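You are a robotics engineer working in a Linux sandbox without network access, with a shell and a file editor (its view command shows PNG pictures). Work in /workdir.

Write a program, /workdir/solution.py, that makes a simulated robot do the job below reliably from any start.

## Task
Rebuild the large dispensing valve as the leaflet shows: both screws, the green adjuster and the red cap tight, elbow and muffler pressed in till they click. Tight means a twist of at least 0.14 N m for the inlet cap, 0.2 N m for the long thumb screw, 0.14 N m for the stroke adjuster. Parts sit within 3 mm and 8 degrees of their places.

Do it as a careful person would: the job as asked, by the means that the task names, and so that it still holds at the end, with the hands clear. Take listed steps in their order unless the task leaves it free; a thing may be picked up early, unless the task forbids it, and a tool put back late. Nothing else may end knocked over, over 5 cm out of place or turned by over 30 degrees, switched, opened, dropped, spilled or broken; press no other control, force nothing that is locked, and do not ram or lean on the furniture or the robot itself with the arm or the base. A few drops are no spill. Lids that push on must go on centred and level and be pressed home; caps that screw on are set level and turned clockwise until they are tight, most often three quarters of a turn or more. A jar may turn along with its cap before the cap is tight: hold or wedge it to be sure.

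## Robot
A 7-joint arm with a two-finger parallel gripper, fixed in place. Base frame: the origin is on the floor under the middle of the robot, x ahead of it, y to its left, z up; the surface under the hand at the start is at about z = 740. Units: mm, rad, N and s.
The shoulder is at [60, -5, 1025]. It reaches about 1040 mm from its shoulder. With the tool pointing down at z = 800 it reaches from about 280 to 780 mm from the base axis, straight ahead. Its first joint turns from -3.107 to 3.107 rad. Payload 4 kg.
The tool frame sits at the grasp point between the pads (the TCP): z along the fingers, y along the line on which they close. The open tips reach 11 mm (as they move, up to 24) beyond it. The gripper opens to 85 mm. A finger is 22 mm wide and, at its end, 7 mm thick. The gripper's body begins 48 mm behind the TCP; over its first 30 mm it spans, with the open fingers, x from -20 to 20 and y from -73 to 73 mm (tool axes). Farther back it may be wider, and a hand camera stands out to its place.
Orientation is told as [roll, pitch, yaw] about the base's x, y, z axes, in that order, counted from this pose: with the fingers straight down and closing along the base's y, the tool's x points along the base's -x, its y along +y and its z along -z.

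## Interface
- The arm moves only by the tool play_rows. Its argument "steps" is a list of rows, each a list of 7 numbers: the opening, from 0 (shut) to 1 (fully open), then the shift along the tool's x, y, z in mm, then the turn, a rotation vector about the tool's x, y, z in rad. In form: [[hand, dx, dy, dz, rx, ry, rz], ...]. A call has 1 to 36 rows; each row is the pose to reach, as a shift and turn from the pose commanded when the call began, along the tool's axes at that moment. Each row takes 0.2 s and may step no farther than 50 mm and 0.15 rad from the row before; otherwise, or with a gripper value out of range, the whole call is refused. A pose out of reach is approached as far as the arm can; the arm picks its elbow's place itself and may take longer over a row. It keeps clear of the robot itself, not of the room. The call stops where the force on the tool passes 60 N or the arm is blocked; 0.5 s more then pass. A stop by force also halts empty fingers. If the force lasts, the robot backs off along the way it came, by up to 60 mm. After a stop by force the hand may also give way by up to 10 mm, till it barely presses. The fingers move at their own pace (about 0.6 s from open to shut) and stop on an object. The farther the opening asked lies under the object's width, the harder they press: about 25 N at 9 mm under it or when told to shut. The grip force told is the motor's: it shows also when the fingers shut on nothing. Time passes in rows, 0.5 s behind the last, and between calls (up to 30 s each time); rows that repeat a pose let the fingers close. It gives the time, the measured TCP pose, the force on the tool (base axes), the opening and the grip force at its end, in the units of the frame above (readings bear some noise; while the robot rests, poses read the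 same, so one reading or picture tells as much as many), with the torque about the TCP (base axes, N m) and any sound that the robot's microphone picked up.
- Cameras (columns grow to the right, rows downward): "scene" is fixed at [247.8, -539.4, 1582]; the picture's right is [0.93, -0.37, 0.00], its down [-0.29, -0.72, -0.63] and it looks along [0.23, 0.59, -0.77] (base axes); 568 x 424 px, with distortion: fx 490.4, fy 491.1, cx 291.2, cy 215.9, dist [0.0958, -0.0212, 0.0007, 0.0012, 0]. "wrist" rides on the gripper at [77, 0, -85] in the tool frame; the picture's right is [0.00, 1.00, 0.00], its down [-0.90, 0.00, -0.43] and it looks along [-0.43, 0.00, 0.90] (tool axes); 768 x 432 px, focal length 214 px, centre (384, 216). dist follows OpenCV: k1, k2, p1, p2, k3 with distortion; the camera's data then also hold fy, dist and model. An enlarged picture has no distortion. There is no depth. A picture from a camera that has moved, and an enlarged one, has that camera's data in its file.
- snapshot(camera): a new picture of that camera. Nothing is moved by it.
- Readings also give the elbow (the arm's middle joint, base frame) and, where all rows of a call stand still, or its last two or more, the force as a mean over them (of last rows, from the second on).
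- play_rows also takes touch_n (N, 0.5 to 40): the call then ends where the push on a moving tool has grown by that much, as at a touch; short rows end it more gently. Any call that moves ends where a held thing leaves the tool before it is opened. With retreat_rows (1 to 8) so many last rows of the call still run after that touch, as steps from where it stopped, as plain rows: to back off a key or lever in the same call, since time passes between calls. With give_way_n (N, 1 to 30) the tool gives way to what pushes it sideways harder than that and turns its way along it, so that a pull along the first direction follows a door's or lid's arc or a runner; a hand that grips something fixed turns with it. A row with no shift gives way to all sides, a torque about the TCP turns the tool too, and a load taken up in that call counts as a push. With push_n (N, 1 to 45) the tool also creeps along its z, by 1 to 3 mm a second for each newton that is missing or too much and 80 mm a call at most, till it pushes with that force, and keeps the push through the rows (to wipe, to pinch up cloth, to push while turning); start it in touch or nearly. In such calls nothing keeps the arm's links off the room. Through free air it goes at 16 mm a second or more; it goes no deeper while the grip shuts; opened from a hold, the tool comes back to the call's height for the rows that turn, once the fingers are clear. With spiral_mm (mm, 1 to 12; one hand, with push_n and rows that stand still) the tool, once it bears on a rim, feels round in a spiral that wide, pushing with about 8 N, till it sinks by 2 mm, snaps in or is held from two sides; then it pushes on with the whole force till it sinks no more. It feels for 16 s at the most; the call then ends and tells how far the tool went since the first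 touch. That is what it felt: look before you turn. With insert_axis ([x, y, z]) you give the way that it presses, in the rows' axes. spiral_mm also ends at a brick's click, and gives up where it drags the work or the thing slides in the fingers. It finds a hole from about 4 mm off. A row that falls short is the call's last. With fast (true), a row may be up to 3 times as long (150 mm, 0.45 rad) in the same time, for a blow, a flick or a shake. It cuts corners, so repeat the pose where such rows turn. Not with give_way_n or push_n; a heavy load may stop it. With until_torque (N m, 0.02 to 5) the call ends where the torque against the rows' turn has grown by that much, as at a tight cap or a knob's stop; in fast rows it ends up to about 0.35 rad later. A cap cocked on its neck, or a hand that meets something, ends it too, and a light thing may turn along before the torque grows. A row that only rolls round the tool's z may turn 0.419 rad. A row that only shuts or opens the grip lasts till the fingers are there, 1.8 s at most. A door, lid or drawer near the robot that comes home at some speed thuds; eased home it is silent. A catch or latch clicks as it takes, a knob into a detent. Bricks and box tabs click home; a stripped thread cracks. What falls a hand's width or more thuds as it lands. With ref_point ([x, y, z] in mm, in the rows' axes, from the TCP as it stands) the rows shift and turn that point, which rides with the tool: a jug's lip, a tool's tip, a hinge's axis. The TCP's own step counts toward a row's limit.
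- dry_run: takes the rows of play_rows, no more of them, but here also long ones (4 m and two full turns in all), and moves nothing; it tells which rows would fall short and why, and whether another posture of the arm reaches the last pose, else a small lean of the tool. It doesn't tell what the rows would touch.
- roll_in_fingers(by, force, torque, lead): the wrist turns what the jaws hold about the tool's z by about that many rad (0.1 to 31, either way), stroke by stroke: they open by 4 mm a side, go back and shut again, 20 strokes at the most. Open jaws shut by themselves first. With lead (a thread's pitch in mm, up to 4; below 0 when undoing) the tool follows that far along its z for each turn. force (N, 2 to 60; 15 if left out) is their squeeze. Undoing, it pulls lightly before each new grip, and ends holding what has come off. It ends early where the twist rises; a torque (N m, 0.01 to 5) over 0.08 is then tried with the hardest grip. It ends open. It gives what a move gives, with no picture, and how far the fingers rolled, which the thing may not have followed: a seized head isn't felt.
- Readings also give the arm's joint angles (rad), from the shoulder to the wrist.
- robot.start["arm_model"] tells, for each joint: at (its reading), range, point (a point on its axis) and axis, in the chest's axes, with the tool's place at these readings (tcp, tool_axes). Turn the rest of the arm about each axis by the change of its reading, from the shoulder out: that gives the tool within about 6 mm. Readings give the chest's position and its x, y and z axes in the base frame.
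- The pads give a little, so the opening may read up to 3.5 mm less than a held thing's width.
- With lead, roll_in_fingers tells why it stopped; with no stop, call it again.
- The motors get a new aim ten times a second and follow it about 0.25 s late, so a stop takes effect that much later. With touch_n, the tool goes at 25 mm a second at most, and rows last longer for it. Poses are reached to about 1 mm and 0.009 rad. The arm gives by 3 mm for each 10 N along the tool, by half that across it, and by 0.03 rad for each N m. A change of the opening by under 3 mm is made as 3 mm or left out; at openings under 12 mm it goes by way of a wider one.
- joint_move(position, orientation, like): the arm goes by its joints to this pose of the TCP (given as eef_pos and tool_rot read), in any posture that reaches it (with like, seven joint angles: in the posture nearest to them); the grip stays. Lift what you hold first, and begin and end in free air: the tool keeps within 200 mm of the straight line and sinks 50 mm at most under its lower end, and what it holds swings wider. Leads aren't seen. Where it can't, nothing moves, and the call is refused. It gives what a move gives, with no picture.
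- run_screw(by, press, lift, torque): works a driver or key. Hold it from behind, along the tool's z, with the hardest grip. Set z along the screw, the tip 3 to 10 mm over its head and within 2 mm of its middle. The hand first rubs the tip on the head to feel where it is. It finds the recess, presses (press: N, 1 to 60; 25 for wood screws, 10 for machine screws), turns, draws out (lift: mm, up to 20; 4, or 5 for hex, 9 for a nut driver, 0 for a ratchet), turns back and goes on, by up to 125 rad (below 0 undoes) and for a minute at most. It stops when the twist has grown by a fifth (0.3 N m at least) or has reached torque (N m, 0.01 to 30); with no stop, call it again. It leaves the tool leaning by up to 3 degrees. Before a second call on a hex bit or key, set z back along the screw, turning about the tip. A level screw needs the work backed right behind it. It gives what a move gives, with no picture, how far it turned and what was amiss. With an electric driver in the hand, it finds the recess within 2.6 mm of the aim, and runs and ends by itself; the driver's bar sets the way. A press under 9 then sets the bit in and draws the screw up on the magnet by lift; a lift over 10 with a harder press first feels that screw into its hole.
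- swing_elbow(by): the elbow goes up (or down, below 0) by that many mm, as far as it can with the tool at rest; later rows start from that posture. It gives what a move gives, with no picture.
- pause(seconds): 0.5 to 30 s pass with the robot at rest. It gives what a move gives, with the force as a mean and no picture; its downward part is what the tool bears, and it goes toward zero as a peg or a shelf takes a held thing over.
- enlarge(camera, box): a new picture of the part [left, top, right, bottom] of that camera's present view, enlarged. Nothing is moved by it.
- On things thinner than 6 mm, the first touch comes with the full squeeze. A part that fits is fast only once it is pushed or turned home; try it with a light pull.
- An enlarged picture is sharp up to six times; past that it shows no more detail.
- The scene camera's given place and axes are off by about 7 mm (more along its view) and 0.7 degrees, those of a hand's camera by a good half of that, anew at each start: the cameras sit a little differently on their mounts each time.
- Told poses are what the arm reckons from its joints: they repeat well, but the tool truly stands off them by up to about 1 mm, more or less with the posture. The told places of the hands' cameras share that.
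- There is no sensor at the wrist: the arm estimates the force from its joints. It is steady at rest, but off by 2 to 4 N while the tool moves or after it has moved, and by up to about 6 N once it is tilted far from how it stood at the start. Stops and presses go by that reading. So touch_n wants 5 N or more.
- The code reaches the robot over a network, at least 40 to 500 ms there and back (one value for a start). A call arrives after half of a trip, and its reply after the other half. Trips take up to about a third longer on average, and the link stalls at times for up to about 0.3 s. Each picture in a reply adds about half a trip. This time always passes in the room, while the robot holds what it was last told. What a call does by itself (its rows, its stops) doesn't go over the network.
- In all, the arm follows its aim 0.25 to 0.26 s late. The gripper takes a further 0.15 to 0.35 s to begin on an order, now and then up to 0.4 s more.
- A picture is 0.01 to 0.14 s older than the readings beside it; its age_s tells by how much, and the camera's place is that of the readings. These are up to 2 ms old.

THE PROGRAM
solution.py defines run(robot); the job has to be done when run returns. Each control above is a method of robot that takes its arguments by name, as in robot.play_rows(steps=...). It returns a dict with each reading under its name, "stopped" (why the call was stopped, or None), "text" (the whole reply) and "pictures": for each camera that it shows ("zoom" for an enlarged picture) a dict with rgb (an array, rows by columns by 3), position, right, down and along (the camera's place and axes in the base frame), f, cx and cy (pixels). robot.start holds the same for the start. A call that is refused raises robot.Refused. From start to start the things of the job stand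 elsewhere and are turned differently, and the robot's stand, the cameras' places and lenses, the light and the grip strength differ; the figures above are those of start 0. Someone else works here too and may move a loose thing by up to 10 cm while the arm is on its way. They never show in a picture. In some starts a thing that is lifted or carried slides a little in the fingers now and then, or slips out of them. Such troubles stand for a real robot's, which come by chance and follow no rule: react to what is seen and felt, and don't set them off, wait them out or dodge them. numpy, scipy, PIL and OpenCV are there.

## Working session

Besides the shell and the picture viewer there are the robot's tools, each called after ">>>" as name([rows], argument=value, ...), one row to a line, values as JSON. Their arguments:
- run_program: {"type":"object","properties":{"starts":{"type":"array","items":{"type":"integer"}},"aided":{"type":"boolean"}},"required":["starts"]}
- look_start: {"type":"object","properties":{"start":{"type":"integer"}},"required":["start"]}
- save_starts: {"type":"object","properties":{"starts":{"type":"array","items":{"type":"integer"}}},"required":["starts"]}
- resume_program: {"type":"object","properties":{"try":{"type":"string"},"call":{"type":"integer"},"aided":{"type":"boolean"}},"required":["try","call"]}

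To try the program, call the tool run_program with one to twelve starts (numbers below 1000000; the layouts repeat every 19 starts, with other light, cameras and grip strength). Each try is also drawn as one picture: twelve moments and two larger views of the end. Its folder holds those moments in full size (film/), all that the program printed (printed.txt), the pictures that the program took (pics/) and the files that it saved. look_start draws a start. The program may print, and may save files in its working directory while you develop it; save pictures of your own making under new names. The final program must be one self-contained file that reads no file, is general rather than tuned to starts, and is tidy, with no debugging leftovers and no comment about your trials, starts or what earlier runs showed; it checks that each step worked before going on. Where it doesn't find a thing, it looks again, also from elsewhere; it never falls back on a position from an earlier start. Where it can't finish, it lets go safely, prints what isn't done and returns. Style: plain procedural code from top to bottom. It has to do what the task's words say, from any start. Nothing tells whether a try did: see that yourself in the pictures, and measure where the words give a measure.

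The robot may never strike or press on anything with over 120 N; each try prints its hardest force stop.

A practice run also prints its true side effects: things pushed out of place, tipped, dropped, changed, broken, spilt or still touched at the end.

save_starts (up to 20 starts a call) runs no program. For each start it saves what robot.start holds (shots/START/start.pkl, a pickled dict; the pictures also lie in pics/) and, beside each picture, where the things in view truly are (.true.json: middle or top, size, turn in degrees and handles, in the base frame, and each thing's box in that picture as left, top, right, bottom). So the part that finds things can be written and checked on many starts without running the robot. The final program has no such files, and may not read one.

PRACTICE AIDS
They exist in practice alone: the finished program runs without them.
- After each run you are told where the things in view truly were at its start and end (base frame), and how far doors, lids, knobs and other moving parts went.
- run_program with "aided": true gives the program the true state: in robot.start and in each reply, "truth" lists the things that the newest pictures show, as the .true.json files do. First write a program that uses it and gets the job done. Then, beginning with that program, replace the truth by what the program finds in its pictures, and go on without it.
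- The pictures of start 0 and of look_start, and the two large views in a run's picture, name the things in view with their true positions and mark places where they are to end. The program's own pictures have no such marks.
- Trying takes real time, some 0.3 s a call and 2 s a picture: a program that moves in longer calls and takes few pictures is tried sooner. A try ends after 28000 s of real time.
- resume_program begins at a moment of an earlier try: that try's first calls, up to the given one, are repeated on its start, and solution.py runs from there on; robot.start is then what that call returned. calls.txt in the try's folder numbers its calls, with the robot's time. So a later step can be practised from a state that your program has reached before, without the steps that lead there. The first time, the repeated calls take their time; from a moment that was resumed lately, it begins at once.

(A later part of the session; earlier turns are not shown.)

```bash
cd /workdir; cat src/a_head.py src/b_shape.py src/c_parts.py
```

```text
"""Rebuilds the large dispensing valve as its leaflet shows.

Lengths are in mm and angles in rad, in the robot's base frame. A pose is a 4 x 4 matrix.
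"""
import math
from types import SimpleNamespace

import cv2
import numpy as np
from scipy import ndimage, optimize, spatial
from scipy.spatial.transform import Rotation

PI = math.pi
UP = np.array([0.0, 0.0, 1.0])
CORNERS = np.stack(np.meshgrid(*[[-1, 1]] * 3), -1).reshape(-1, 3)
state = SimpleNamespace()


# ---------------------------------------------------------------- poses

def spin(vector):
    return Rotation.from_rotvec(vector).as_matrix()


def pose_of(place=(0, 0, 0), axes=np.eye(3)):
    pose = np.eye(4)
    pose[:3, :3], pose[:3, 3] = axes, place
    return pose


def apply(pose, points):
    return np.asarray(points, float) @ pose[:3, :3].T + pose[:3, 3]


def unapply(pose, points):
    return (np.asarray(points, float) - pose[:3, 3]) @ pose[:3, :3]


def unit(vectors):
    return vectors / (np.linalg.norm(vectors, axis=-1, keepdims=True) + 1e-9)


def wrap(angle):
    return (angle + PI) % (2 * PI) - PI


def heading(vector):
    return math.atan2(vector[1], vector[0])


# ---------------------------------------------------------------- shapes

def turned(colour, *profile, at=(0, 0, 0), axes=np.eye(3)):
    """A solid of revolution; its profile lists (radius, height) from the bottom up."""
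    radii, heights = np.array(profile, float).T
    return SimpleNamespace(colour=colour, radii=radii, heights=heights, pose=pose_of(at, axes),
                           half=np.array([radii.max(), radii.max(), np.ptp(heights) / 2]),
                           middle=np.array([0, 0, (heights[0] + heights[-1]) / 2]),
                           corners=np.vstack([circle(radius, z, 5)[0] for radius, z in profile]))


def block(colour, xs, ys, zs):
    limits = np.array([xs, ys, zs], float)
    return SimpleNamespace(colour=colour, radii=None, pose=pose_of(limits.mean(axis=1)),
                           half=np.ptp(limits, axis=1) / 2, middle=np.zeros(3),
                           corners=CORNERS * np.ptp(limits, axis=1) / 2)


def hole(x, y, z, radius, chamfer=0.0, depth=None, colour=None, facing=1):
    """The mouth of a hole in a face that looks up (or down); colour is what shows inside it."""
    depth = chamfer if depth is None else depth
    rims = [(radius + chamfer, z)] + ([(radius, z - facing * depth)] if chamfer else [])
    return SimpleNamespace(at=np.array([x, y, z], float), rims=rims, colour=colour, facing=facing)


def circle(radius, z, spacing):
    angles = np.linspace(0, 2 * PI, max(10, round(2 * PI * radius / spacing)), endpoint=False)
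    cos, sin = np.cos(angles), np.sin(angles)
    return np.c_[radius * cos, radius * sin, 0 * cos + z], np.c_[-sin, cos, 0 * cos]


def line(start, end, spacing):
    count = max(1, round(np.linalg.norm(end - start) / spacing))
    points = start + (np.arange(count)[:, None] + 0.5) / count * (end - start)
    return points, np.tile(unit(end - start), (count, 1))


def gap_to(solid, points):
    """Distance of points (in the shape's frame) from a solid; below 0 inside it."""
    local = unapply(solid.pose, points)
    if solid.radii is None:
        over = np.abs(local) - solid.half
    else:
        radius = np.interp(local[..., 2], solid.heights + 1e-6 * np.arange(len(solid.heights)), solid.radii)
        over = np.stack([np.hypot(local[..., 0], local[..., 1]) - radius,
                         np.abs(local[..., 2] - solid.middle[2]) - solid.half[2]], -1)
    return np.linalg.norm(np.maximum(over, 0), axis=-1) + np.minimum(over.max(axis=-1), 0)


def skin_of(solid, spacing):
    """Points spread over a solid's surface."""
    if solid.radii is None:
        faces = []
        for axis in range(3):
            ticks = [line(-solid.half[[k]], solid.half[[k]], spacing)[0][:, 0] for k in range(3)]
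            ticks[axis] = [-solid.half[axis], solid.half[axis]]
            faces.append(np.stack(np.meshgrid(*ticks), -1).reshape(-1, 3))
    else:
        corners = np.c_[np.r_[0, solid.radii, 0], np.r_[solid.heights[0], solid.heights, solid.heights[-1]]]
        faces = [circle(radius, z, spacing)[0] for a, b in zip(corners, corners[1:])
                 if np.linalg.norm(b - a) > 1.5 for radius, z in line(a, b, spacing)[0]]
    return apply(solid.pose, np.vstack(faces))


def shape(solids, holes=(), spacing=1.5):
    """A thing's model: its solids, the points along its edges, and coloured points on its skin."""
    edges, lifts, skin, colours = [], [], [], []
    for solid in solids:
        if solid.radii is None:
            own = [line(a, b, spacing) for a in solid.corners for b in solid.corners
                   if (b > a).sum() == 1 == (a != b).sum()]
        else:
            own = [circle(radius, z, spacing) for radius, z in zip(solid.radii, solid.heights)]
        edges += [(apply(solid.pose, points), along @ solid.pose[:3, :3].T) for points, along in own]
        lifts += [0 * points for points, _ in own]
        skin.append(skin_of(solid, 1.6 * spacing))
        colours += [solid.colour] * len(skin[-1])
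    skin, colours = np.vstack(skin), np.array(colours, object)
    for mouth in holes:
        for radius, z in mouth.rims:
            points, along = circle(radius, z, min(spacing, 1.5))
            edges.append((points + mouth.at * [1, 1, 0], along))
            lifts.append(0 * points + UP * (mouth.at[2] - z))
        within = np.linalg.norm((skin - mouth.at) * [1, 1, 20], axis=1) < mouth.rims[0][0] + 0.3
        colours[within] = mouth.colour
    points, along = (np.vstack(column) for column in zip(*edges))
    painted = np.array([colour is not None for colour in colours])
    return SimpleNamespace(solids=solids, holes=holes, spacing=spacing, points=points, along=along,
                           probes=points + np.vstack(lifts), skin=skin[painted], colours=colours[painted],
                           hull=np.vstack([skin, points]))


def in_sight(model, points, eye, holes=()):
    """Which points (in the model's frame) the model doesn't hide from the eye; it may look down some holes."""
    steps = np.array([0.7, 1.5, 2.5, 4, 6, 9, 13, 18, 24, 32, 42, 55, 70, 90, 115])[:, None, None]
    rays = points + steps * unit(eye - points)
    gaps = np.min([gap_to(solid, rays) for solid in model.solids], axis=0)
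    for mouth in holes:
        gaps = np.maximum(gaps, mouth.rims[-1][0] - np.linalg.norm((rays - mouth.at)[..., :2], axis=-1))
    return gaps.min(axis=0) > -0.08


def outline(model, eye):
    """The points and directions of all edges and contours that show from the eye (model's frame)."""
    found, probes = [(model.points, model.along)], [model.probes]
    for solid in model.solids:
        if solid.radii is None:
            continue
        local = unapply(solid.pose, eye)
        for r0, r1, z0, z1 in zip(solid.radii, solid.radii[1:], solid.heights, solid.heights[1:]):
            cos = (r0 + (r1 - r0) * (local[2] - z0) / max(z1 - z0, 1e-6)) / max(np.hypot(*local[:2]), 1e-6)
            if z1 - z0 < 2.5 or abs(cos) > 0.95:
                continue
            for angle in heading(local) + np.array([-1, 1]) * math.acos(cos):
                out = np.array([math.cos(angle), math.sin(angle), 0])
                ends = apply(solid.pose, [r0 * out + z0 * UP, r1 * out + z1 * UP])
                found.append(line(*ends, 0.7 * model.spacing))
                probes.append(found[-1][0])
    points, along = (np.vstack(column) for column in zip(*found))
    shown = in_sight(model, np.vstack(probes), eye)
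    return points[shown], along[shown]


# ---------------------------------------------------------------- the things of the job
# A part's frame has its origin under its foot and z up, as the part sits in the finished valve.
# The valve's frame has its origin in the mouth of the bore, and x towards the inlet.

def ring(colour, radius, height, *holes):
    return shape([turned(colour, (radius - 1, 0), (radius, 1), (radius, height - 1), (radius - 1, height))], holes, 1.0)


def through(height, radius, chamfer, colour=None):
    return hole(0, 0, height, radius, chamfer, colour=colour), hole(0, 0, 0, radius, chamfer, facing=-1)


def pair(x, z, radius, chamfer):
    return [hole(side * x, 0, z, radius, chamfer) for side in (-1, 1)]


def dowels(foot, top):
    return [turned(None, (2.4, foot), (2.4, top - 1), (1.4, top), at=(side * 23, 0, 0)) for side in (-1, 1)]


def rack(height, holes):
    tabs = [block("white", (side * 84 - 6, side * 84 + 6), (-15, 15), (0, 2)) for side in (-1, 1)]
    bolts = [turned(None, (4.2, 2), (4.2, 6), at=(side * 84, 0, 0)) for side in (-1, 1)]
    return shape([block("white", (-78, 78), (-15, 15), (0, height))] + tabs + bolts,
                 [hole(x, 0, height, radius, 0.9) for x, radius in holes], 2.5)


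SIDEWAYS = spin([0, PI / 2, 0])
VALVE_HEIGHT, INLET_X, SCREW_X, BLUE_X, RED_X = 72.0, 83.0, 35.0, -70.0, -100.0
MODELS = {
    "valve": shape(
        [block("dark", (-60, 115.5), (-42, 42), (-72, -65.5)), block("metal", (-42, 100), (-22, 22), (-40, 0)),
         turned("brass", (10.2, 0), (10.2, 17.6), at=(INLET_X, 0, 0))] + dowels(0, 22)
        + [turned(None, (4.2, -65.5), (4.2, -60.5), at=(x, y, 0)) for x in (-49, 104.5) for y in (-31.2, 31.2)],
        [hole(0, 0, 0, 11, 1), hole(INLET_X, 0, 17.6, 8.1)] + pair(SCREW_X, 0, 3.3, 0.75), 2.5),
    "low rack": rack(19, [(-60, 4.2), (0, 3.2), (60, 4.2)]),
    "tall rack": rack(44, [(-62, 3.3), (0, 3.2), (62, 3.3)]),
    "strainer": shape([turned("slate", (6.2, 0), (7.1, 1), (7.1, 24)), turned("brass", (7.2, 24), (7.2, 28))],
                      [hole(0, 0, 28, 4.9, colour="metal")], 1.0),
    "cap": shape([turned("red", (14, 0), (14, 28.8), (12.8, 30))], [hole(0, 0, 0, 10.5, colour="red", facing=-1)], 1.2),
    "seat": ring("slate", 10.5, 18, hole(0, 0, 18, 3.4, 2.9, 3.3, "dark"), hole(0, 0, 0, 3.3, facing=-1)),
    "lantern ring": ring("brass", 10.5, 15, *through(15, 3.4, 1.5)),
    "packing": ring("white", 10.5, 12, *through(12, 3.3, 1.5)),
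    "plate": shape([block("tan", (-42, 42), (-22, 22), (0, 12))],
                   [hole(0, 0, 12, 11, 0.9)] + pair(23, 12, 2.8, 0.6) + pair(SCREW_X, 12, 3.4, 0.6), 2.0),
    "cylinder": shape([block("metal", (-42, 42), (-22, 22), (0, 46))] + dowels(46, 54),
                      [hole(0, 0, 46, 15, 1.1, colour="metal")] + pair(SCREW_X, 46, 3.4, 0.8), 2.0),
    "buffer ring": ring("orange", 14, 12, *through(12, 7.8, 0.5)),
    "piston": shape(
        [turned("metal", (0.6, 0), (2.95, 4.7), (2.95, 56)),
         turned("metal", (13.6, 56), (14.6, 57), (14.6, 59.7), (14.6, 65.3), (14.6, 68), (13.6, 69)),
         turned("metal", (7, 69), (7, 92.8), (5.8, 94))], (), 1.5),
    "spring": shape([turned("blue", (9.85, 1.2), (9.85, 24.8))],
                    [hole(0, 0, 24.8, 7.6), hole(0, 0, 1.2, 7.6, facing=-1)], 1.0),
    "cup": shape([turned("yellow", (12.6, 0), (12.6, 9.9), (11.4, 11))],
                 [hole(0, 0, 0, 10.3, colour="yellow", facing=-1)], 1.0),
    "cover": shape(
        [block("dark", (-42, 42), (-22, 22), (0, 26)), block("dark", (-112, -42), (-22, 22), (0, 12)),
         turned("metal", (8.7, 26), (8.7, 31))]
        + [turned(None, (radius, 12), (radius, 22), at=(x, 0, 0)) for x, radius in ((BLUE_X, 7.5), (RED_X, 8.5))]
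        + [turned("blue", (6.7, 24.5), (6.7, 27), at=(BLUE_X, 0, 0)),
           turned("red", (7.7, 24.5), (7.7, 27), at=(RED_X, 0, 0))],
        [hole(0, 0, 31, 4.1, 1.1), hole(BLUE_X, 0, 27, 2.9, 0.7), hole(RED_X, 0, 27, 3.9, 0.7)]
        + pair(SCREW_X, 26, 3.4, 1.1), 2.0),
    "screw": shape([turned("metal", (2.2, 0), (2.95, 1), (2.95, 93)), turned("metal", (6, 93), (6, 105)),
                    turned("metal", (12.2, 105), (12.2, 118.2), (11.4, 119))], (), 1.5),
    "adjuster": shape([turned("metal", (2.9, 0), (3.85, 1), (3.85, 9.3)), turned("metal", (7.05, 9.3), (7.05, 37.2)),
                       turned("green", (14.1, 37.2), (14.1, 51), (13.1, 52))], (), 1.2),
    "elbow": shape([turned("metal", (2.2, 0), (3, 1), (3, 13)), turned("blue", (6.5, 13), (6.5, 35.8), (5.3, 37)),
                    turned("blue", (5.5, 0), (5.5, 16), at=(0, 0, 30.3), axes=SIDEWAYS),
                    turned("metal", (4.9, 16), (4.9, 18.9), at=(0, 0, 30.3), axes=SIDEWAYS)], (), 1.0),
    "muffler": shape([turned("dark", (3.1, 0), (3.9, 1), (3.9, 13)), turned("dark", (8.85, 13), (8.85, 20)),
                      turned("white", (8.55, 20), (8.55, 45), (6.6, 47))], (), 1.2),
}


def resting(model, axes):
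    """The pose in which a thing that is turned so rests on z = 0, with its middle over the origin."""
    points = model.hull @ axes.T
    return pose_of(-np.r_[(points.min(axis=0) + points.max(axis=0))[:2] / 2, points[:, 2].min()], axes)


def lying(slope=0.0, roll=0.0):
    return spin([0, PI / 2 - slope, 0]) @ spin(roll * UP)


STANDING, OVERTURNED = np.eye(3), spin([0, PI, 0])
WAYS_UP = {"piston": [lying()], "screw": [lying(0.089)], "adjuster": [lying(0.245), OVERTURNED],
           "elbow": [lying(roll=PI / 2), lying(roll=-PI / 2)], "muffler": [lying(), OVERTURNED],
           "plate": [STANDING, OVERTURNED], "cylinder": [STANDING], "cover": [STANDING],
           "valve": [STANDING], "low rack": [STANDING], "tall rack": [STANDING]}
RESTS = {kind: [resting(model, axes) for axes in WAYS_UP.get(kind, [STANDING, lying(), OVERTURNED])]
         for kind, model in MODELS.items()}
HOVER, SEATED = 14.0, 3.0


def socket(host, x, seat, mouth, entry=None, turn=0.0, slack=0.0, lead=0.0, torque=0.0):
    """A place on a host, x along it, with the heights (in its frame) of the seated foot, the rim and the way in.

    A thread (with its lead, and the torque to turn it to) or a catch first holds the foot up by the slack.
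    """
    return SimpleNamespace(host=host, pose=pose_of((x, 0, seat), spin(turn * UP)), mouth=mouth, slack=slack,
                           rise=(mouth if entry is None else entry) - seat + HOVER, lead=lead, torque=torque)


# The parts in the leaflet's order.
SOCKETS = {
    "strainer": socket("valve", INLET_X, 0, 17.6),
    "cap": socket("valve", INLET_X, 5, 0, entry=28, slack=3.5, lead=1.5, torque=0.21),
    "seat": socket("valve", 0, -33, 0),
    "lantern ring": socket("valve", 0, -15, 0),
    "packing": socket("valve", 0, 0, 0),
    "plate": socket("valve", 0, 0, 0, entry=22),
    "cylinder": socket("plate", 0, 12, 12, entry=22),
    "buffer ring": socket("cylinder", 0, 8, 46),
    "piston": socket("cylinder", 0, -35, 46, entry=54),
    "spring": socket("cylinder", 0, 34, 46, entry=60),
    "cup": socket("cylinder", 0, 52.5, 46, entry=61),
    "cover": socket("cylinder", 0, 46, 46, entry=66),
    "first screw": socket("cover", SCREW_X, -66.7, 26, slack=7.2, lead=1.0, torque=0.3),
    "second screw": socket("cover", -SCREW_X, -66.7, 26, slack=7.2, lead=1.0, torque=0.3),
    "adjuster": socket("cover", 0, 21.3, 31, slack=3.7, lead=1.0, torque=0.21),
    "elbow": socket("cover", BLUE_X, 13.5, 27, turn=-PI / 2, slack=1.2),
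    "muffler": socket("cover", RED_X, 13.5, 27, slack=1.2),
}
```

```bash
cd /workdir; cat src/d_fit.py src/e_arm.py src/f_look.py
```

```text
# ---------------------------------------------------------------- fitting shapes to pictures

def view_of(picture):
    axes = np.array([picture["right"], picture["down"], picture["along"]], float).T
    told = pose_of(picture["position"], Rotation.from_matrix(axes).as_matrix())
    return SimpleNamespace(rgb=picture["rgb"], told=told, pose=told @ state.mount, f=picture["f"],
                           centre=np.array([picture["cx"], picture["cy"]]) - 0.5, fields={}, maps=None)


def project(view, points):
    local = unapply(view.pose, points)
    return local[..., :2] / np.maximum(local[..., 2:], 1.0) * view.f + view.centre


def on_plane(view, pixels, z):
    """Where the rays through pixels meet the level plane at height z."""
    flat = (np.asarray(pixels, float) - view.centre) / view.f
    rays = np.concatenate([flat, np.ones(flat.shape[:-1] + (1,))], -1) @ view.pose[:3, :3].T
    return view.pose[:3, 3] + rays * (z - view.pose[2, 3]) / np.minimum(rays[..., 2:], -1e-3)


def in_frame(view, pixels, margin=3):
    return ((pixels > margin) & (pixels < np.array(view.rgb.shape[1::-1]) - 1 - margin)).all(axis=-1)


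def pixels_per_mm(view, point):
    return view.f / unapply(view.pose, point)[2]


def sample(image, pixels):
    flat = pixels.reshape(-1, pixels.shape[-2], 2).astype(np.float32)
    values = cv2.remap(image, flat[..., 0], flat[..., 1], cv2.INTER_LINEAR, borderMode=cv2.BORDER_CONSTANT)
    return values.reshape(pixels.shape[:-1] + image.shape[2:])


def lookup(image, pixels):
    """The values of a plane picture at the nearest pixels; 0 outside it."""
    columns, rows = np.clip(np.round(pixels).astype(int) + 1, 0, np.array(image.shape[::-1]) + 1).T
    return np.pad(image, 1)[rows, columns]


def edge_field(view, blur):
    """The picture's edges as (cos, sin) of twice their direction, about 1 long on a clear edge."""
    if blur not in view.fields:
        smooth = cv2.GaussianBlur(np.sqrt(view.rgb.astype(np.float32) + 8), (0, 0), blur)
        dx, dy = (cv2.Sobel(smooth, cv2.CV_32F, *order) / 8 for order in ((1, 0), (0, 1)))
        xx, yy, xy = (dx * dx).sum(axis=2), (dy * dy).sum(axis=2), (dx * dy).sum(axis=2)
        floor = max(4 * float(np.median(xx + yy)), (0.16 / blur) ** 2)
        scale = cv2.dilate(xx + yy, np.ones((2 * round(1.2 * blur) + 1,) * 2, np.uint8)) + floor
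        view.fields[blur] = SimpleNamespace(smooth=smooth, floor=floor,
                                            turns=np.dstack([xx - yy, 2 * xy]) / scale[..., None])
    return view.fields[blur]


def uncovered(view, points, covers):
    """Which points none of some placed models hides from the camera."""
    shown = np.ones(len(points), bool)
    for model, pose in covers:
        holes = [mouth for mouth in model.holes if mouth.facing > 0]
        shown[shown] = in_sight(model, unapply(pose, points[shown]), unapply(pose, view.pose[:3, 3]), holes)
    return shown


def seen_edges(view, model, pose, covers=()):
    """A placed model's visible edge points, their pixels and their normals in the picture."""
    points, along = outline(model, unapply(pose, view.pose[:3, 3]))
    points, along = apply(pose, points), along @ pose[:3, :3].T
    pixels = project(view, points)
    step = project(view, points + 0.1 * along) - pixels
    keep = (np.linalg.norm(step, axis=1) > 0.03 * pixels_per_mm(view, pose[:3, 3])) & uncovered(view, points, covers)
    return points[keep], pixels[keep], unit(step[keep])[:, ::-1] * [1, -1]


def edge_scores(view, pixels, normals, shifts, blur):
    """How well the edges match the picture, for each shift (in pixels) of them all."""
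    moved = pixels + shifts[:, None]
    turns = np.c_[normals[:, 0] ** 2 - normals[:, 1] ** 2, 2 * normals[:, 0] * normals[:, 1]]
    total = (sample(edge_field(view, blur).turns, moved) * turns).sum(axis=(1, 2))
    return total / np.maximum(in_frame(view, moved).sum(axis=1), 0.6 * len(pixels) + 1)


def edge_offsets(view, pixels, normals, reach):
    """How far along each normal the nearest clear edge lies, and how clear it is (0 to 1)."""
    field = edge_field(view, 1.0)
    steps = np.arange(-reach - 1.5, reach + 1.6, 0.5)
    values = sample(field.smooth, pixels[:, None] + steps[:, None] * normals[:, None])
    slope = np.linalg.norm(values[:, 2:] - values[:, :-2], axis=2)
    before, here, after = slope[:, :-2], slope[:, 1:-1], slope[:, 2:]
    clear = here ** 2 / (here ** 2 + field.floor) * (here >= before) * (here > after)
    best = (clear * here ** 0.3 * np.exp(-(steps[2:-2] / reach) ** 2)).argmax(axis=1)
    before, here, after, clear = (values[np.arange(len(best)), best] for values in (before, here, after, clear))
    offsets = steps[2:-2][best] + 0.25 * (after - before) / np.maximum(2 * here - before - after, 1e-6)
    return offsets * (clear > 0), clear * in_frame(view, pixels, reach + 2)


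def edge_equations(view, model, pose, reach, covers=()):
    """For each edge point: its place, its miss in pixels, that miss per mm of motion, and a weight."""
    points, pixels, normals = seen_edges(view, model, pose, covers)
    keep = in_frame(view, pixels)
    if keep.sum() < 8:
        return np.zeros((0, 3)), np.zeros(0), np.zeros((0, 3)), np.zeros(0)
    points, pixels, normals = points[keep], pixels[keep], normals[keep]
    misses, clear = edge_offsets(view, pixels, normals, reach)
    local = unapply(view.pose, points)
    rates = np.c_[normals, -(normals * local[:, :2]).sum(axis=1) / local[:, 2]] * view.f / local[:, 2:]
    return points, misses, rates @ view.pose[:3, :3].T, clear / (1 + (2.5 * misses / reach) ** 2) ** 2


def moved_by(pose, motion, frame):
    """The pose after a shift and a turn (six numbers) along and about a frame's axes."""
    return frame @ pose_of(motion[:3], spin(motion[3:])) @ np.linalg.inv(frame) @ pose


def refine(views, model, pose, spread, frame=None, reaches=(5, 4, 3, 2, 2), covers=(), prior=None):
    """Fits a pose to the edges; spread tells how far it may stray from the prior, in the frame's axes.

    Returns the pose and the share of the model's edges that the pictures bear out.
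    """
    frame = pose_of(pose[:3, 3]) if frame is None else frame
    prior = pose if prior is None else prior
    stiffness = np.diag(np.array(spread, float) ** -2)
    for reach in reaches:
        stray = np.linalg.inv(frame) @ pose @ np.linalg.inv(prior) @ frame
        matrix = stiffness.copy()
        pull = -stiffness @ np.r_[stray[:3, 3], Rotation.from_matrix(stray[:3, :3]).as_rotvec()]
        matches = [np.zeros(1)]
        for view in views:
            points, misses, rates, weights = edge_equations(view, model, pose, reach, covers)
            rates = rates @ frame[:3, :3]
            rows = np.c_[rates, np.cross(unapply(frame, points), rates)]
            matrix += 0.3 * (rows.T * weights) @ rows
            pull += 0.3 * (rows.T * weights) @ misses
            matches.append(np.sqrt(weights))
        pose = moved_by(pose, np.linalg.solve(matrix, pull), frame)
    return pose, float(np.concatenate(matches).mean())


def grid_shifts(reach, step):
    ticks = np.arange(-round(reach / step), round(reach / step) + 1) * step
    shifts = np.stack(np.meshgrid(ticks, ticks), -1).reshape(-1, 2)
    return shifts[np.hypot(*shifts.T) <= reach + 0.5 * step]


def search(view, model, poses, reach, covers=(), across=np.eye(3)[:2]):
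    """The best of some poses, each tried all over a disc (radius reach, spanned by across)."""
    scale = pixels_per_mm(view, poses[0][:3, 3])
    blur = float(np.clip(round(reach * scale / 25), 1, 3))
    shifts = grid_shifts(reach, max(1.2 * blur / scale, reach / 24)) @ across
    best, best_score = poses[0], -1.0
    for pose in poses:
        points, pixels, normals = seen_edges(view, model, pose, covers)
        if len(points) < 8:
            continue
        middle, some = points.mean(axis=0), slice(None, None, 1 + len(points) // 260)
        in_picture = project(view, middle + shifts) - project(view, middle)
        scores = edge_scores(view, pixels[some], normals[some], in_picture, blur)
        if scores.max() > best_score:
            best, best_score = pose_of(shifts[scores.argmax()]) @ pose, float(scores.max())
    return best, best_score



# ---------------------------------------------------------------- the arm and what it may hit

TABLE, LOOKOUT, LOOSE_HEIGHT = 740.0, 1035.0, 62.0
SHOULDER = np.array([60.0, 0.0, 1025.0])
UPPER_ARM, FOREARM, WRIST = 420.8, 314.4, 310.0
NEAREST, FARTHEST = 250.0, 727.0
FULLY_OPEN = 85.3
DOWN = np.diag([-1.0, 1.0, -1.0])


class Unfinished(Exception):
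    """Raised where the job can't be taken any further."""


def tool_pose(place, yaw, tilt=0.0):
    """The fingers close along a level line; a tilt above 0 points them towards the camera's side."""
    return pose_of(place, spin(yaw * UP) @ spin([0, tilt, 0]) @ DOWN)


def yaw_of(tool):
    return heading(tool[:3, 1]) - PI / 2


def tilt_of(tool):
    return math.atan2(tool[2, 0], -tool[2, 2])


def bearing(place):
    return heading(np.asarray(place)[:2] - SHOULDER[:2])


def roll_of(tool):
    """The yaw as the arm feels it: its last joint is at its limits near 0 and a full turn."""
    return (yaw_of(tool) - bearing(tool[:3, 3])) % (2 * PI)


def raised(pose, height):
    return pose_of(height * UP) @ pose


def turned_about(pose, place, angle):
    return moved_by(pose, np.r_[0, 0, 0, angle * UP], pose_of(place))


def apart(one, other):
    """The distance and the angle between two poses."""
    return (float(np.linalg.norm(one[:3, 3] - other[:3, 3])),
            float(Rotation.from_matrix(one[:3, :3].T @ other[:3, :3]).magnitude()))


def tool_now():
    return pose_of(state.reply["eef_pos"], Rotation.from_euler("xyz", state.reply["tool_rot"]).as_matrix() @ DOWN)


def wrist_of(tool):
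    return tool[:3, 3] - WRIST * tool[:3, 2] - SHOULDER


def reachable(tool):
    """Whether the arm gets there with its elbow up and its wrist's joints well inside their ranges."""
    wrist = wrist_of(tool)
    span = np.linalg.norm(wrist)
    if not NEAREST - 1 < span < FARTHEST + 1:
        return False
    across = unit(np.cross(UP, wrist))
    forearm = spin(across * math.acos((FOREARM ** 2 + span ** 2 - UPPER_ARM ** 2) / (2 * FOREARM * span))) @ wrist / span
    hinge = unit(np.cross(forearm, tool[:3, 2]))
    return bool(forearm @ tool[:3, 2] > math.cos(1.9) and hinge @ across > -0.1 and hinge @ tool[:3, 1] < 0.9
                and math.cos(roll_of(tool)) < 0.9)


def within_reach(tool):
    """The pose, drawn towards the shoulder or pushed away from it as far as the arm needs."""
    wrist = wrist_of(tool)
    level = np.linalg.norm(wrist[:2])
    limits = np.sqrt(np.maximum(np.array([NEAREST, FARTHEST]) ** 2 - wrist[2] ** 2, 0))
    return pose_of(np.r_[wrist[:2] * (np.clip(level, *limits) / level - 1), 0]) @ tool


def tip_reach(width):
    """How far the fingertips reach beyond the TCP at an opening."""
    return math.sqrt(57.5 ** 2 - (width / 2 - 5.7) ** 2) - 33.0


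def fingers(width):
    half, tip = width / 2, tip_reach(width)
    return SimpleNamespace(holes=(), solids=[
        block(None, (-x, x), sorted((side * half, side * (half + thick))), (tip - back, tip - front))
        for side in (-1, 1) for x, thick, back, front in ((11, 8, 20, 0), (13.5, 15, 37, 20), (20, 33, 60, 37))])


HAND_BODY = [block(None, (-20, 20), (-68, 68), (-100, -52)), block(None, (-43, 43), (-43, 43), (-140, -63)),
             block(None, (-62, -30), (-30, 30), (-115, -68)), block(None, (40, 104), (-24, 24), (-125, -66)),
             block(None, (-48, 80), (-48, 48), (-190, -135)), turned(None, (52, -370), (52, -135))]


def lowest(solids, pose):
    return min(apply(pose @ solid.pose, solid.corners)[:, 2].min() for solid in solids)


def obstacles(*without):
    """Points all over the things in the room, but for those named."""
    return np.vstack([state.clutter] + [apply(thing.pose, thing.model.hull[::5])
                                        for name, thing in state.things.items() if name not in without])


def room_round(solids, pose, points):
    """The least gap between placed solids and the points, up to 40 mm."""
    corners = np.vstack([apply(pose @ solid.pose, solid.corners) for solid in solids])
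    near = points[((points > corners.min(axis=0) - 40) & (points < corners.max(axis=0) + 40)).all(axis=1)]
    return float(min(gap_to(solid, unapply(pose, near)).min(initial=40) for solid in solids))


def hand_room(tool, width, points):
    """The room round the hand at a pose; its body is to keep farther off than its fingers."""
    if lowest(HAND_BODY, tool) < TABLE + 6:
        return -1.0
    return min(room_round(fingers(width).solids, tool, points), room_round(HAND_BODY, tool, points) - 5)


def play(poses, **options):
    """Takes the tool through the poses, a row each; tells whether it went all the way."""
    for first in range(0, len(poses), 20):
        steps = np.linalg.inv(state.aim) @ np.array(poses[first:first + 20])
        rows = np.c_[np.full(len(steps), state.opening / FULLY_OPEN), steps[:, :3, 3],
                     Rotation.from_matrix(steps[:, :3, :3]).as_rotvec()]
        state.reply = state.robot.play_rows(steps=rows.tolist(), **options)
        state.aim = poses[first + len(steps) - 1]
        off, askew = apart(state.aim, tool_now())
        if state.reply["stopped"] or off > 6 or askew > 0.04:
            state.aim = tool_now()
            return False
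    return True


def between(one, other, share):
    turn = Rotation.from_matrix(one[:3, :3].T @ other[:3, :3]).as_rotvec()
    return pose_of(one[:3, 3] + share * (other[:3, 3] - one[:3, 3]), one[:3, :3] @ spin(share * turn))


def straight(one, other, step):
    distance, angle = apart(one, other)
    count = max(1, math.ceil(max(distance / step, angle / 0.12)))
    return [between(one, other, (k + 1) / count) for k in range(count)]


def glide(goal, step=20.0, **options):
    """Moves in a straight line, by at most that many mm a row."""
    return play(straight(state.aim, goal, step) + [goal], **options)


def arc(start, goal, height):
    """Poses that lead up to a height, round the shoulder and down to the goal, keeping the last joint in range."""
    ends = np.array([[np.linalg.norm(tool[:2, 3] - SHOULDER[:2]), bearing(tool[:3, 3]), roll_of(tool)]
                     for tool in (start, goal)])
    ends[0][2] += 2 * PI * round((state.reply["joint angles"][6] + PI - ends[0][2]) / (2 * PI))
    leans = [pose_of(axes=spin(-yaw_of(tool) * UP) @ tool[:3, :3]) for tool in (start, goal)]
    marks = [raised(start, rise) for rise in np.linspace(0, height - start[2, 3], 5)]
    for share in np.linspace(0, 1, 25):
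        radius, angle, roll = ends[0] + share * (ends[1] - ends[0])
        place = [SHOULDER[0] + radius * math.cos(angle), radius * math.sin(angle), height]
        marks.append(pose_of(place, spin((angle + roll) * UP)) @ between(*leans, share))
    marks += [raised(goal, rise) for rise in np.linspace(height - goal[2, 3], 0, 5)]
    marks = [start] + [within_reach(mark) for mark in marks[1:-1]] + [goal]
    lengths = np.cumsum([0] + [max(np.divide(apart(a, b), (40, 0.12))) + 1e-6 for a, b in zip(marks, marks[1:])])
    places = np.interp(np.linspace(0, lengths[-1], math.ceil(lengths[-1]) + 1)[1:-1], lengths, np.arange(len(marks)))
    return [between(marks[int(place)], marks[int(place) + 1], place % 1) for place in places] + [goal]


def travel(goal):
    """Goes to a pose by the lowest arc that keeps the hand and its load clear; tells whether it got there."""
    points = obstacles(state.held)
    load = state.things[state.held].model.solids if state.held else None

    def room(tool):
        gap = hand_room(tool, state.reply["gripper_width"], points)
        return min(gap, room_round(load, tool @ state.grip, points)) if load else gap

    least_height = max(state.aim[2, 3], goal[2, 3])
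    if np.linalg.norm(goal[:2, 3] - state.aim[:2, 3]) > 30 or apart(state.aim, goal)[1] > 0.3:
        hanging = max(tool[2, 3] - lowest(load, tool @ state.grip) for tool in (state.aim, goal)) if load else 0
        least_height = max(least_height, TABLE + LOOSE_HEIGHT + max(hanging, 30))
    wanted = min(15.0, room(state.aim) - 1, room(goal) - 1)
    best, best_room = None, -np.inf
    for rise in (0, 20, 40, 60, 90, 120, 160, 210, 270):
        poses = arc(state.aim, goal, least_height + rise)
        least = min(room(tool) for tool in straight(state.aim, poses[0], 20) + poses)
        if least > best_room + 1 or least >= wanted:
            best, best_room = poses, least
        if least >= wanted:
            break
    if best_room < wanted: note("tight travel", best_room, wanted)
    arrived = play(best + [goal])
    if not arrived: note("travel cut", state.reply["stopped"], apart(goal, tool_now()))
    state.aim = between(state.aim, tool_now(), 0.5)
    return arrived


def set_opening(width):
    state.opening = float(np.clip(width, 0, FULLY_OPEN))
    play([state.aim])


def force_now():
    return np.array(state.reply["contact_force"])


# ---------------------------------------------------------------- taking pictures

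def look(points, margin=10.0):
    """A picture from the hand, enlarged to hold the points and a margin (in mm) round them."""
    wide = SimpleNamespace(pose=tool_now() @ state.camera @ state.mount, f=state.focal, centre=state.frame / 2)
    pixels = project(wide, points)
    spans = np.ptp(pixels, axis=0) + 2 * margin * abs(pixels_per_mm(wide, np.mean(points, axis=0)))
    half = np.clip(max(spans / state.frame), 1 / 6, 1) * state.frame / 2
    middle = np.clip((pixels.min(axis=0) + pixels.max(axis=0)) / 2, half, state.frame - half)
    return enlarged(middle, half)


def enlarged(middle, half):
    reply = state.robot.enlarge(camera="wrist", box=np.r_[middle - half, middle + half].tolist())
    view = view_of(reply["pictures"]["zoom"])
    view.covers = [(fingers(state.reply["gripper_width"]), tool_now())]
    return view


def viewpoint(target, yaw, slant, distance):
    """The tool's pose that shows a point from a distance, along a ray that slants from upright."""
    tool = tool_pose((0, 0, 0), yaw, 0.36 - slant)
    ray = tool[:3, :3] @ [-math.sin(0.36), 0, math.cos(0.36)]
    return pose_of(target - distance * ray - apply(tool, state.camera[:3, 3])) @ tool


def look_from(points, yaw, slant, distance, margin):
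    """Takes the camera to a viewpoint, farther off where the hand lacks room, and gives a picture of the points."""
    middle, others = (points.min(axis=0) + points.max(axis=0)) / 2, obstacles()
    for farther in range(0, 400, 25):
        tool = viewpoint(middle, yaw, slant, distance)
        tool = within_reach(raised(tool, farther))
        if hand_room(tool, state.opening, others) > 15:
            break
    travel(tool)
    return look(points, margin)


def calibrate():
    """Finds the camera's true place on the hand, and the valve's, from pictures taken all round the valve."""
    valve = state.things["valve"]
    sights = []
    for quarters, slant in ((1, 0.55), (1, 0.1), (2, 0.15), (2, 0.55), (3, 0.55), (3, 0.1)):
        view = look_from(apply(valve.pose, valve.model.hull), quarters * PI / 2, slant, 255, 10)
        pose = search(view, valve.model, [valve.pose], 14, view.covers)[0]
        pose, match = refine([view], valve.model, pose, (5, 5, 5, 0.015, 0.015, 0.03), covers=view.covers)
        shot(view, "cal", (valve.model, pose))
        note("cal", match, pose)
        if match > 0.3:
            sights.append((view, pose) + edge_equations(view, valve.model, pose, 2, view.covers))
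    if len(sights) < 4:
        raise Unfinished("the valve can't be measured")

    def unpack(x):
        return pose_of(x[:3], spin(x[3:6])), turned_about(pose_of(x[6:9]) @ valve.pose, valve.pose[:3, 3], x[9])

    def misfit(x):
        mount, pose = unpack(x)
        misses = [x / [4, 4, 4, 0.01, 0.01, 0.01, 20, 20, 0.02, 0.1]]
        for view, seen, points, offsets, rates, weights in sights:
            seeming = view.pose @ np.linalg.inv(view.told @ mount) @ pose @ np.linalg.inv(seen)
            misses.append((((apply(seeming, points) - points) * rates).sum(axis=1) - offsets)
                          * np.sqrt(8 * weights / weights.sum()))
        return np.concatenate(misses)

    state.mount, valve.pose = unpack(optimize.least_squares(misfit, np.zeros(10), x_scale="jac").x)
    note("mount", state.mount, "valve", valve.pose, len(sights))


def survey(shift):
    """Enlarged pictures that cover the table in reach, and a wide one from each of their places.

    A shift of 1 or -1 moves the pictures' borders and shows everything under another angle.
    """
    tiles, wides = [], []
    columns = [-310, 20, 350][::1 if state.aim[1, 3] < 0 else -1]
    for x in (310, 480, 650, 820):
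        for y in columns:
            middle = np.array([x + 35 * shift, y + 45 * shift, TABLE])
            tool = viewpoint(middle, PI + 0.15 * shift, (690 - x) / 1100 + 0.25 * shift, 400)
            travel(within_reach(raised(tool, max(0.0, LOOKOUT - tool[2, 3]))))
            tiles.append(look(middle + CORNERS * [125, 225, 0], 0))
            wides.append(enlarged(state.frame / 2, state.frame / 2))
        columns.reverse()
    return tiles, wides
```

```bash
cd /workdir; cat src/g_find.py
```

```text
# ---------------------------------------------------------------- finding things

# Colours as ranges of log(red / green), log(blue / green) and log(green), each less that of the table's wood.
COLOURS = {
    "wood": (-0.06, 0.07, -0.09, 0.09, -0.9, 0.3), "red": (0.17, 3, -0.1, 0.6, -3, 3),
    "orange": (0.11, 0.6, -2, -0.08, -3, 3), "yellow": (-0.2, 0.08, -3, -0.15, -0.1, 3),
    "brass": (-0.22, 0.16, -0.9, -0.07, -3, 3), "tan": (-0.14, 0.04, -0.25, 0.04, 0.06, 3),
    "green": (-3, -0.19, -1, 0.08, -3, 3), "blue": (-3, -0.17, 0.3, 3, -3, 3),
    "white": (-0.25, 0, 0.04, 0.36, -0.2, 3), "dark": (-0.3, 0.05, 0.02, 0.4, -5, -0.25),
    "slate": (-0.3, 0.07, -0.06, 0.4, -5, -0.15), "metal": (-0.26, 0.02, 0.0, 0.36, -5, 3),
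}
SHINY = ("brass", "slate")


def tints(view):
    logs = np.log(cv2.GaussianBlur(view.rgb.astype(np.float32), (0, 0), 0.8) + 6)
    return np.dstack([logs[..., 0] - logs[..., 1], logs[..., 2] - logs[..., 1], logs[..., 1]])


def learn_wood(views):
    """The tint of the table: the commonest warm one in the pictures."""
    values = np.vstack([tints(view)[::6, ::6, :2].reshape(-1, 2) for view in views])
    values = values[values[:, 0] - values[:, 1] > 0.12]
    state.wood = np.median(values, axis=0)


def colour_map(view, colour):
    """How well each pixel fits a colour, from 0 to 1."""
    if not view.maps:
        values = tints(view) - np.r_[state.wood, 0].astype(np.float32)
        small = values[::4, ::4]
        wooden = (np.hypot(small[..., 0], small[..., 1]) < 0.08).astype(np.float32) + 1e-6
        light = cv2.blur(small[..., 2] * wooden, (45, 45)) + 0.02 * np.average(small[..., 2], weights=wooden)
        values[..., 2] -= cv2.resize(light / (cv2.blur(wooden, (45, 45)) + 0.02), values.shape[1::-1])
        view.maps = {"tints": values}
    if colour not in view.maps:
        low, high = np.reshape(COLOURS[colour], (3, 2)).T.astype(np.float32)
        inside = np.minimum(view.maps["tints"] - low, high - view.maps["tints"]) / np.float32([0.06, 0.08, 0.14])
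        view.maps[colour] = np.clip(0.5 + inside.min(axis=2), 0, 1)
        if colour in SHINY:
            view.maps[colour] = np.maximum(view.maps[colour], 0.35 * colour_map(view, "white"))
    return view.maps[colour]


def mean_fit(view, colour, points):
    """The mean fit of a colour over points (last axis but one), leaving out those that the picture misses."""
    pixels = project(view, points)
    shown = in_frame(view, pixels, 0)
    return (sample(colour_map(view, colour), pixels) * shown).sum(axis=-1) / np.maximum(
        shown.sum(axis=-1), 0.7 * shown.shape[-1])


def colour_score(view, points, colours):
    """How well coloured points agree with the picture; a rare colour counts for more than its share."""
    kinds, counts = np.unique(colours, return_counts=True)
    fits = [mean_fit(view, colour, points[..., colours == colour, :]) for colour in kinds]
    return np.exp(np.average(np.log(np.array(fits) + 0.05), axis=0, weights=np.sqrt(counts)))


def silhouette(view, solids, pose, margin):
    """The pixels that placed solids cover, with a margin in mm."""
    mask = np.zeros(view.rgb.shape[:2], np.uint8)
    for solid in solids:
        corners = apply(pose @ solid.pose, solid.corners)
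        if unapply(view.pose, corners)[:, 2].min() > 10:
            rim = cv2.convexHull(np.round(project(view, corners)).astype(np.int32))
            cv2.fillConvexPoly(mask, rim, 1)
            cv2.polylines(mask, [rim], True, 1, max(1, round(2 * margin * pixels_per_mm(view, corners.mean(axis=0)))))
    return mask > 0


def explained(view, things, margin):
    """The pixels that the fingers and known things cover."""
    placed = view.covers + [(thing.model, thing.pose) for thing in things]
    return np.any([silhouette(view, model.solids, pose, margin) for model, pose in placed], axis=0)


def likeness(view, model, pose, covers):
    """How well a placed model agrees with a picture in its edges and in its colours."""
    _, pixels, normals = seen_edges(view, model, pose, covers)
    skin = apply(pose, model.skin)
    shown = in_sight(model, model.skin, unapply(pose, view.pose[:3, 3])) & uncovered(view, skin, covers)
    if len(pixels) < 8 or shown.sum() < 8:
        return 0.0, 0.0
    blur = 1.0 if pixels_per_mm(view, pose[:3, 3]) < 3.5 else 2.0
    return (max(0.0, float(edge_scores(view, pixels, normals, np.zeros((1, 2)), blur)[0])),
            float(colour_score(view, skin[shown], model.colours[shown])))


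def covers_round(view, thing):
    """The fingers and the other things that may hide a thing from the camera."""
    near = spatial.cKDTree(hull_of(thing)[::10, :2])
    return view.covers + [(other.model, other.pose) for name, other in state.things.items() if other is not thing
                          and name != state.held and near.query(hull_of(other)[::10, :2])[0].min() < 70]


def wood_round(view, thing, taken):
    """The share of wood just outside a thing's outline."""
    inner, outer = (silhouette(view, thing.model.solids, thing.pose, margin) for margin in (2.5, 5.5))
    return float(np.r_[colour_map(view, "wood")[outer & ~inner & ~taken], 0.5].mean())


def new_thing(kind, pose):
    return SimpleNamespace(kind=kind, model=MODELS[kind], pose=pose)


def hull_of(thing):
    return apply(thing.pose, thing.model.hull)


def middle_of(thing):
    return apply(thing.pose, thing.model.hull.mean(axis=0))


def is_round(thing):
    """Whether a thing, as it stands, looks the same from all sides."""
    return abs(thing.pose[2, 2]) > 0.9 and all(solid.radii is not None and not solid.pose[:3, 3].any()
                                                for solid in thing.model.solids)


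def edges_near(view):
    """For each of twelve directions in a picture, how clear an edge that runs so lies within 3 mm of each pixel."""
    if "edges" not in view.maps:
        size = 2 * round(3 * view.f / (view.pose[2, 3] - TABLE)) + 1
        disc = cv2.getStructuringElement(cv2.MORPH_ELLIPSE, (size, size))
        view.maps["edges"] = np.array([cv2.dilate(edge_field(view, 1.0).turns @ np.float32([-cos, -sin]), disc)
                                       for cos, sin, _ in circle(1, 0, PI / 6)[0]])
    return view.maps["edges"]


def stencil(thing):
    """Points on a resting thing's edges, round it, and on its skin (the one deepest in its main colour first)."""
    eye, mix = unapply(thing.pose, 900 * UP), np.random.default_rng(0).permutation
    shown = in_sight(thing.model, thing.model.skin, eye)
    skin, colours = apply(thing.pose, thing.model.skin[shown]), thing.model.colours[shown]
    edges, along = outline(thing.model, eye)
    edges, along = apply(thing.pose, edges), along @ thing.pose[:3, :3].T
    level = mix(np.flatnonzero(np.abs(along[:, 2]) < 0.7))[:40]
    names, counts = np.unique(colours, return_counts=True)
    main = colours == names[counts.argmax()]
    depth = spatial.cKDTree(np.vstack([edges, skin[~main]])[:, :2]).query(skin[:, :2])[0]
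    chosen = np.concatenate([[(depth * main).argmax()]] + [mix(np.flatnonzero(colours == name))[:16] for name in names])
    grid = grid_shifts(np.linalg.norm(edges[:, :2], axis=1).max() + 9, 2)
    fence = mix(grid[np.abs(spatial.cKDTree(hull_of(thing)[:, :2]).query(grid)[0] - 7) < 1])[:20]
    return SimpleNamespace(points=skin[chosen], colours=colours[chosen], edges=edges[level], along=along[level],
                           fence=np.c_[fence, np.full(len(fence), 10)], width=np.ptp(edges[:, :2], axis=0).min())


def edge_fit(view, places, edges, along):
    """The mean fit of a picture's edges to those of a stencil, at each of its places."""
    middle = places.mean(axis=0)
    steps = project(view, middle + edges + along) - project(view, middle + edges)
    maps = edges_near(view)
    directions = np.round(np.arctan2(steps[:, 1], steps[:, 0]) / PI * len(maps)).astype(int) % len(maps)
    x, y, z = (np.float32(places[:, 0] - view.pose[:3, 3]) @ axis.astype(np.float32)[:, None] + np.float32(edges @ axis)
               for axis in view.pose[:3, :3].T)
    columns, rows = ((value / z * np.float32(view.f) + np.float32(centre + 0.5)).astype(np.int32)
                     for value, centre in zip((x, y), view.centre))
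    shown = (columns > 0) & (columns < maps.shape[2]) & (rows > 0) & (rows < maps.shape[1])
    fits = maps.take((directions * maps.shape[1] + rows) * maps.shape[2] + columns, mode="clip")
    return (fits * shown).sum(axis=1) / np.maximum(shown.sum(axis=1), 0.75 * len(edges))


def rough_guesses(views, masks, kind, rest):
    """The likeliest poses of a resting thing in some pictures, by its colours and its edges."""
    marks, found = stencil(new_thing(kind, rest)), []
    for view, taken in zip(views, masks):
        scale = view.f / (view.pose[2, 3] - TABLE)
        wood = cv2.blur(colour_map(view, "wood"), (15, 15)) > 0.85
        to_wood = cv2.distanceTransform(np.uint8(~wood), cv2.DIST_L2, 3) / scale - 10
        likely = (colour_map(view, marks.colours[0]) > 0.25) & ~taken & (to_wood < marks.width)
        stride = round(scale * np.clip(marks.width / 7, 2.5, 4))
        pixels = np.argwhere(likely[::stride, ::stride])[:, ::-1] * stride
        anchors = on_plane(view, pixels, TABLE + marks.points[0, 2])
        for yaw in [0] if is_round(new_thing(kind, rest)) else np.arange(40) * PI / 20:
            turn = spin(yaw * UP)
            places = (anchors - turn @ marks.points[0])[:, None]
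            if len(places):
                scores = np.maximum(edge_fit(view, places, marks.edges @ turn.T, marks.along @ turn.T), 0) ** 2
                best = np.argsort(-scores)[:60]
                scores = scores[best] * np.sqrt(colour_score(view, places[best] + marks.points @ turn.T, marks.colours)
                                                * mean_fit(view, "wood", places[best] + marks.fence @ turn.T))
                found += [(scores[k], view, taken, new_thing(kind, pose_of(places[best[k], 0], turn) @ rest))
                          for k in np.argsort(-scores)[:10]]
    return found


def fit_resting(view, thing, reach, sway, covers):
    """A resting thing's pose, fitted to a picture from a place and turn that are off by up to reach and sway."""
    turns = [0] if is_round(thing) else np.linspace(-sway, sway, 5)
    pose = search(view, thing.model, [turned_about(thing.pose, middle_of(thing), turn) for turn in turns], reach, covers)[0]
    return refine([view], thing.model, pose, (3, 3, 1e-3, 1e-5, 1e-5, 0.1 if len(turns) > 1 else 1e-5),
                  reaches=(4, 3, 2, 2), covers=covers)[0]


def sightings(views, masks, kind, rests, count=8):
    """Fitted guesses at where a thing is, each with a score from 0 to 1."""
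    chosen = []
    for score, view, taken, thing in sorted((guess for rest in rests for guess in rough_guesses(views, masks, kind, rest)),
                                            key=lambda guess: -guess[0]):
        if len(chosen) < count and score > 0.1 and not any(
                seen is view and np.linalg.norm(middle_of(other) - middle_of(thing)) < 15
                and apart(other.pose, thing.pose)[1] < 0.5 for seen, _, other in chosen):
            chosen.append((view, taken, thing))
    for view, taken, thing in chosen:
        thing.pose = fit_resting(view, thing, 7, 0.16, view.covers)
        thing.score = math.prod(likeness(view, thing.model, thing.pose, view.covers)) * wood_round(view, thing, taken)
    return sorted((thing for _, _, thing in chosen), key=lambda thing: -thing.score)


def is_free(thing, others):
    """Whether a thing keeps out of the others."""
    middles = apply(thing.pose, thing.model.hull[::9])
    return all(np.mean(np.min([gap_to(solid, unapply(other.pose, middles)) for solid in other.model.solids], axis=0) < 3) < 0.25
               for other in others)


def identify(views, wanted, least):
    """Gives each wanted name (with its kind's ways to rest) the best sighting that no better one lays claim to."""
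    masks = [explained(view, state.things.values(), 1) for view in views]
    found = [(name, thing) for name, rests in wanted.items() if name not in state.things
             for thing in sightings(views, masks, kind_of(name), rests)]
    for name, thing in sorted(found, key=lambda pair: -pair[1].score):
        if name not in state.things and thing.score > least and is_free(thing, state.things.values()):
            state.things[name] = thing


def kind_of(name):
    return "screw" if name.endswith("screw") else name


def screws_in_rack(views):
    """Sightings of screws that stand in the tall rack's holes, the best first."""
    rack, found = state.things["tall rack"], []
    for mouth in rack.model.holes:
        thing = new_thing("screw", rack.pose @ pose_of((mouth.at[0], 0, 4)))
        knob = apply(thing.pose, [0, 0, 110])
        view = min(views, key=lambda view: np.abs(project(view, knob) / view.rgb.shape[1::-1] - 0.45).max())
        covers = covers_round(view, thing)
        thing.pose = fit_resting(view, thing, 3, 0, covers)
        thing.score = math.prod(likeness(view, thing.model, thing.pose, covers))
        found.append(thing)
    return sorted(found, key=lambda thing: -thing.score)


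def map_clutter(views):
    """Points on whatever else stands on the table: the pictures show neither wood nor a known thing through them."""
    ticks = np.arange(200, 1050, 5.0), np.arange(-650, 650, 5.0), TABLE + np.r_[0:41:8, 60:281:20]
    grid = np.stack(np.meshgrid(*ticks, indexing="ij"), -1)
    points, left = grid.reshape(-1, 3), np.arange(grid.size // 3)
    steepest, strange = np.zeros(len(points)), np.zeros(len(points), bool)
    for view in views:
        pixels, size = project(view, points[left]), 4 * view.f / np.maximum(unapply(view.pose, points[left])[:, 2], 1)
        wood = cv2.medianBlur(np.uint8(colour_map(view, "wood") > 0.5), 3)
        unknown = np.uint8(~explained(view, state.things.values(), 5))
        clear, foreign = (lookup(cv2.distanceTransform(mask, cv2.DIST_L2, 3), pixels) > size for mask in (wood, unknown))
        steep = unit(view.pose[:3, 3] - points[left])[:, 2] * lookup(~explained(view, [], 5), pixels)
        strange[left] = np.where(steep > steepest[left], foreign, strange[left])
        steepest[left] = np.maximum(steep, steepest[left])
        left = left[~clear]
    blocked = np.isin(np.arange(len(points)), left).reshape(grid.shape[:3])
    patches = ndimage.label(ndimage.binary_opening(~blocked[..., 0], iterations=3))[0]
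    table_top = np.zeros(blocked.shape[:2], np.uint8)
    cells = np.argwhere(patches == np.bincount(patches[patches > 0]).argmax())
    cv2.fillConvexPoly(table_top, cv2.convexHull(cells[:, ::-1].astype(np.int32)), 1)
    solid = blocked & strange.reshape(blocked.shape) & ndimage.binary_erosion(table_top, iterations=5)[..., None]
    solid[..., 6:] = ndimage.binary_opening(np.logical_and.accumulate(solid[..., 5:], axis=2)[..., 1:], np.ones((4, 4, 1)))
    solid &= ~ndimage.binary_erosion(solid)
    solid[..., 0] = solid[1::2, :, 6:] = solid[:, 1::2, 6:] = False
    return grid[solid]


def take_stock(shift):
    """Surveys the table and finds on it the valve, the racks, all parts that are still loose and the clutter."""
    tiles, wides = survey(shift)
    if "valve" not in state.things:
        learn_wood(tiles)
        identify(tiles, {"valve": RESTS["valve"]}, 0.2)
        if "valve" not in state.things:
            return
        state.clutter = map_clutter(tiles + wides)
        calibrate()
        for view in tiles + wides:
            view.pose = view.told @ state.mount
    for k, (a, b) in enumerate(zip(tiles, wides)): dump(a, "t%02d" % k), dump(b, "w%02d" % k)
    loose = [name for name in SOCKETS if name not in state.done]
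    state.things = {name: thing for name, thing in state.things.items() if name not in loose}
    for names in (["tall rack", "low rack", "cover", "cylinder", "plate"], [name for name in loose if name in MODELS]):
        identify(tiles, {name: RESTS[name][:2 if name == "elbow" else 1] for name in names}, 0.15)
    if "tall rack" in state.things:
        standing = [thing for thing in screws_in_rack(tiles) if thing.score > 0.22]
        state.things.update(zip([name for name in loose if kind_of(name) == "screw"], standing))
    identify(tiles, {name: RESTS[kind_of(name)] for name in loose}, 0.15)
    state.clutter = map_clutter(tiles + wides)
    note("stock", {name: round(thing.score, 2) for name, thing in state.things.items() if thing.score < 0.3}, "missing", [name for name in loose if name not in state.things])


def look_for(name):
    """Finds a part again, first round where it was last and then all over the table."""
    if name in state.things:
        area = np.r_[middle_of(state.things.pop(name))[:2], TABLE] + CORNERS * [130, 130, 0]
        for yaw, slant in ((PI, 0.2), (PI / 2, 0.35), (3 * PI / 2, 0.35)):
            view = look_from(area, bearing(area.mean(axis=0)) + yaw, slant, 330, 0)
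            identify([view], {name: RESTS[kind_of(name)]}, 0.2)
            shot(view, "look for " + name, *[(t.model, t.pose) for k, t in state.things.items() if k == name])
            if name in state.things:
                note("found again", name, state.things[name].pose, state.things[name].score)
                return
    for shift in (1, -1):
        take_stock(shift)
        if name in state.things:
            return
    raise Unfinished(f"the {name} can't be found")
```

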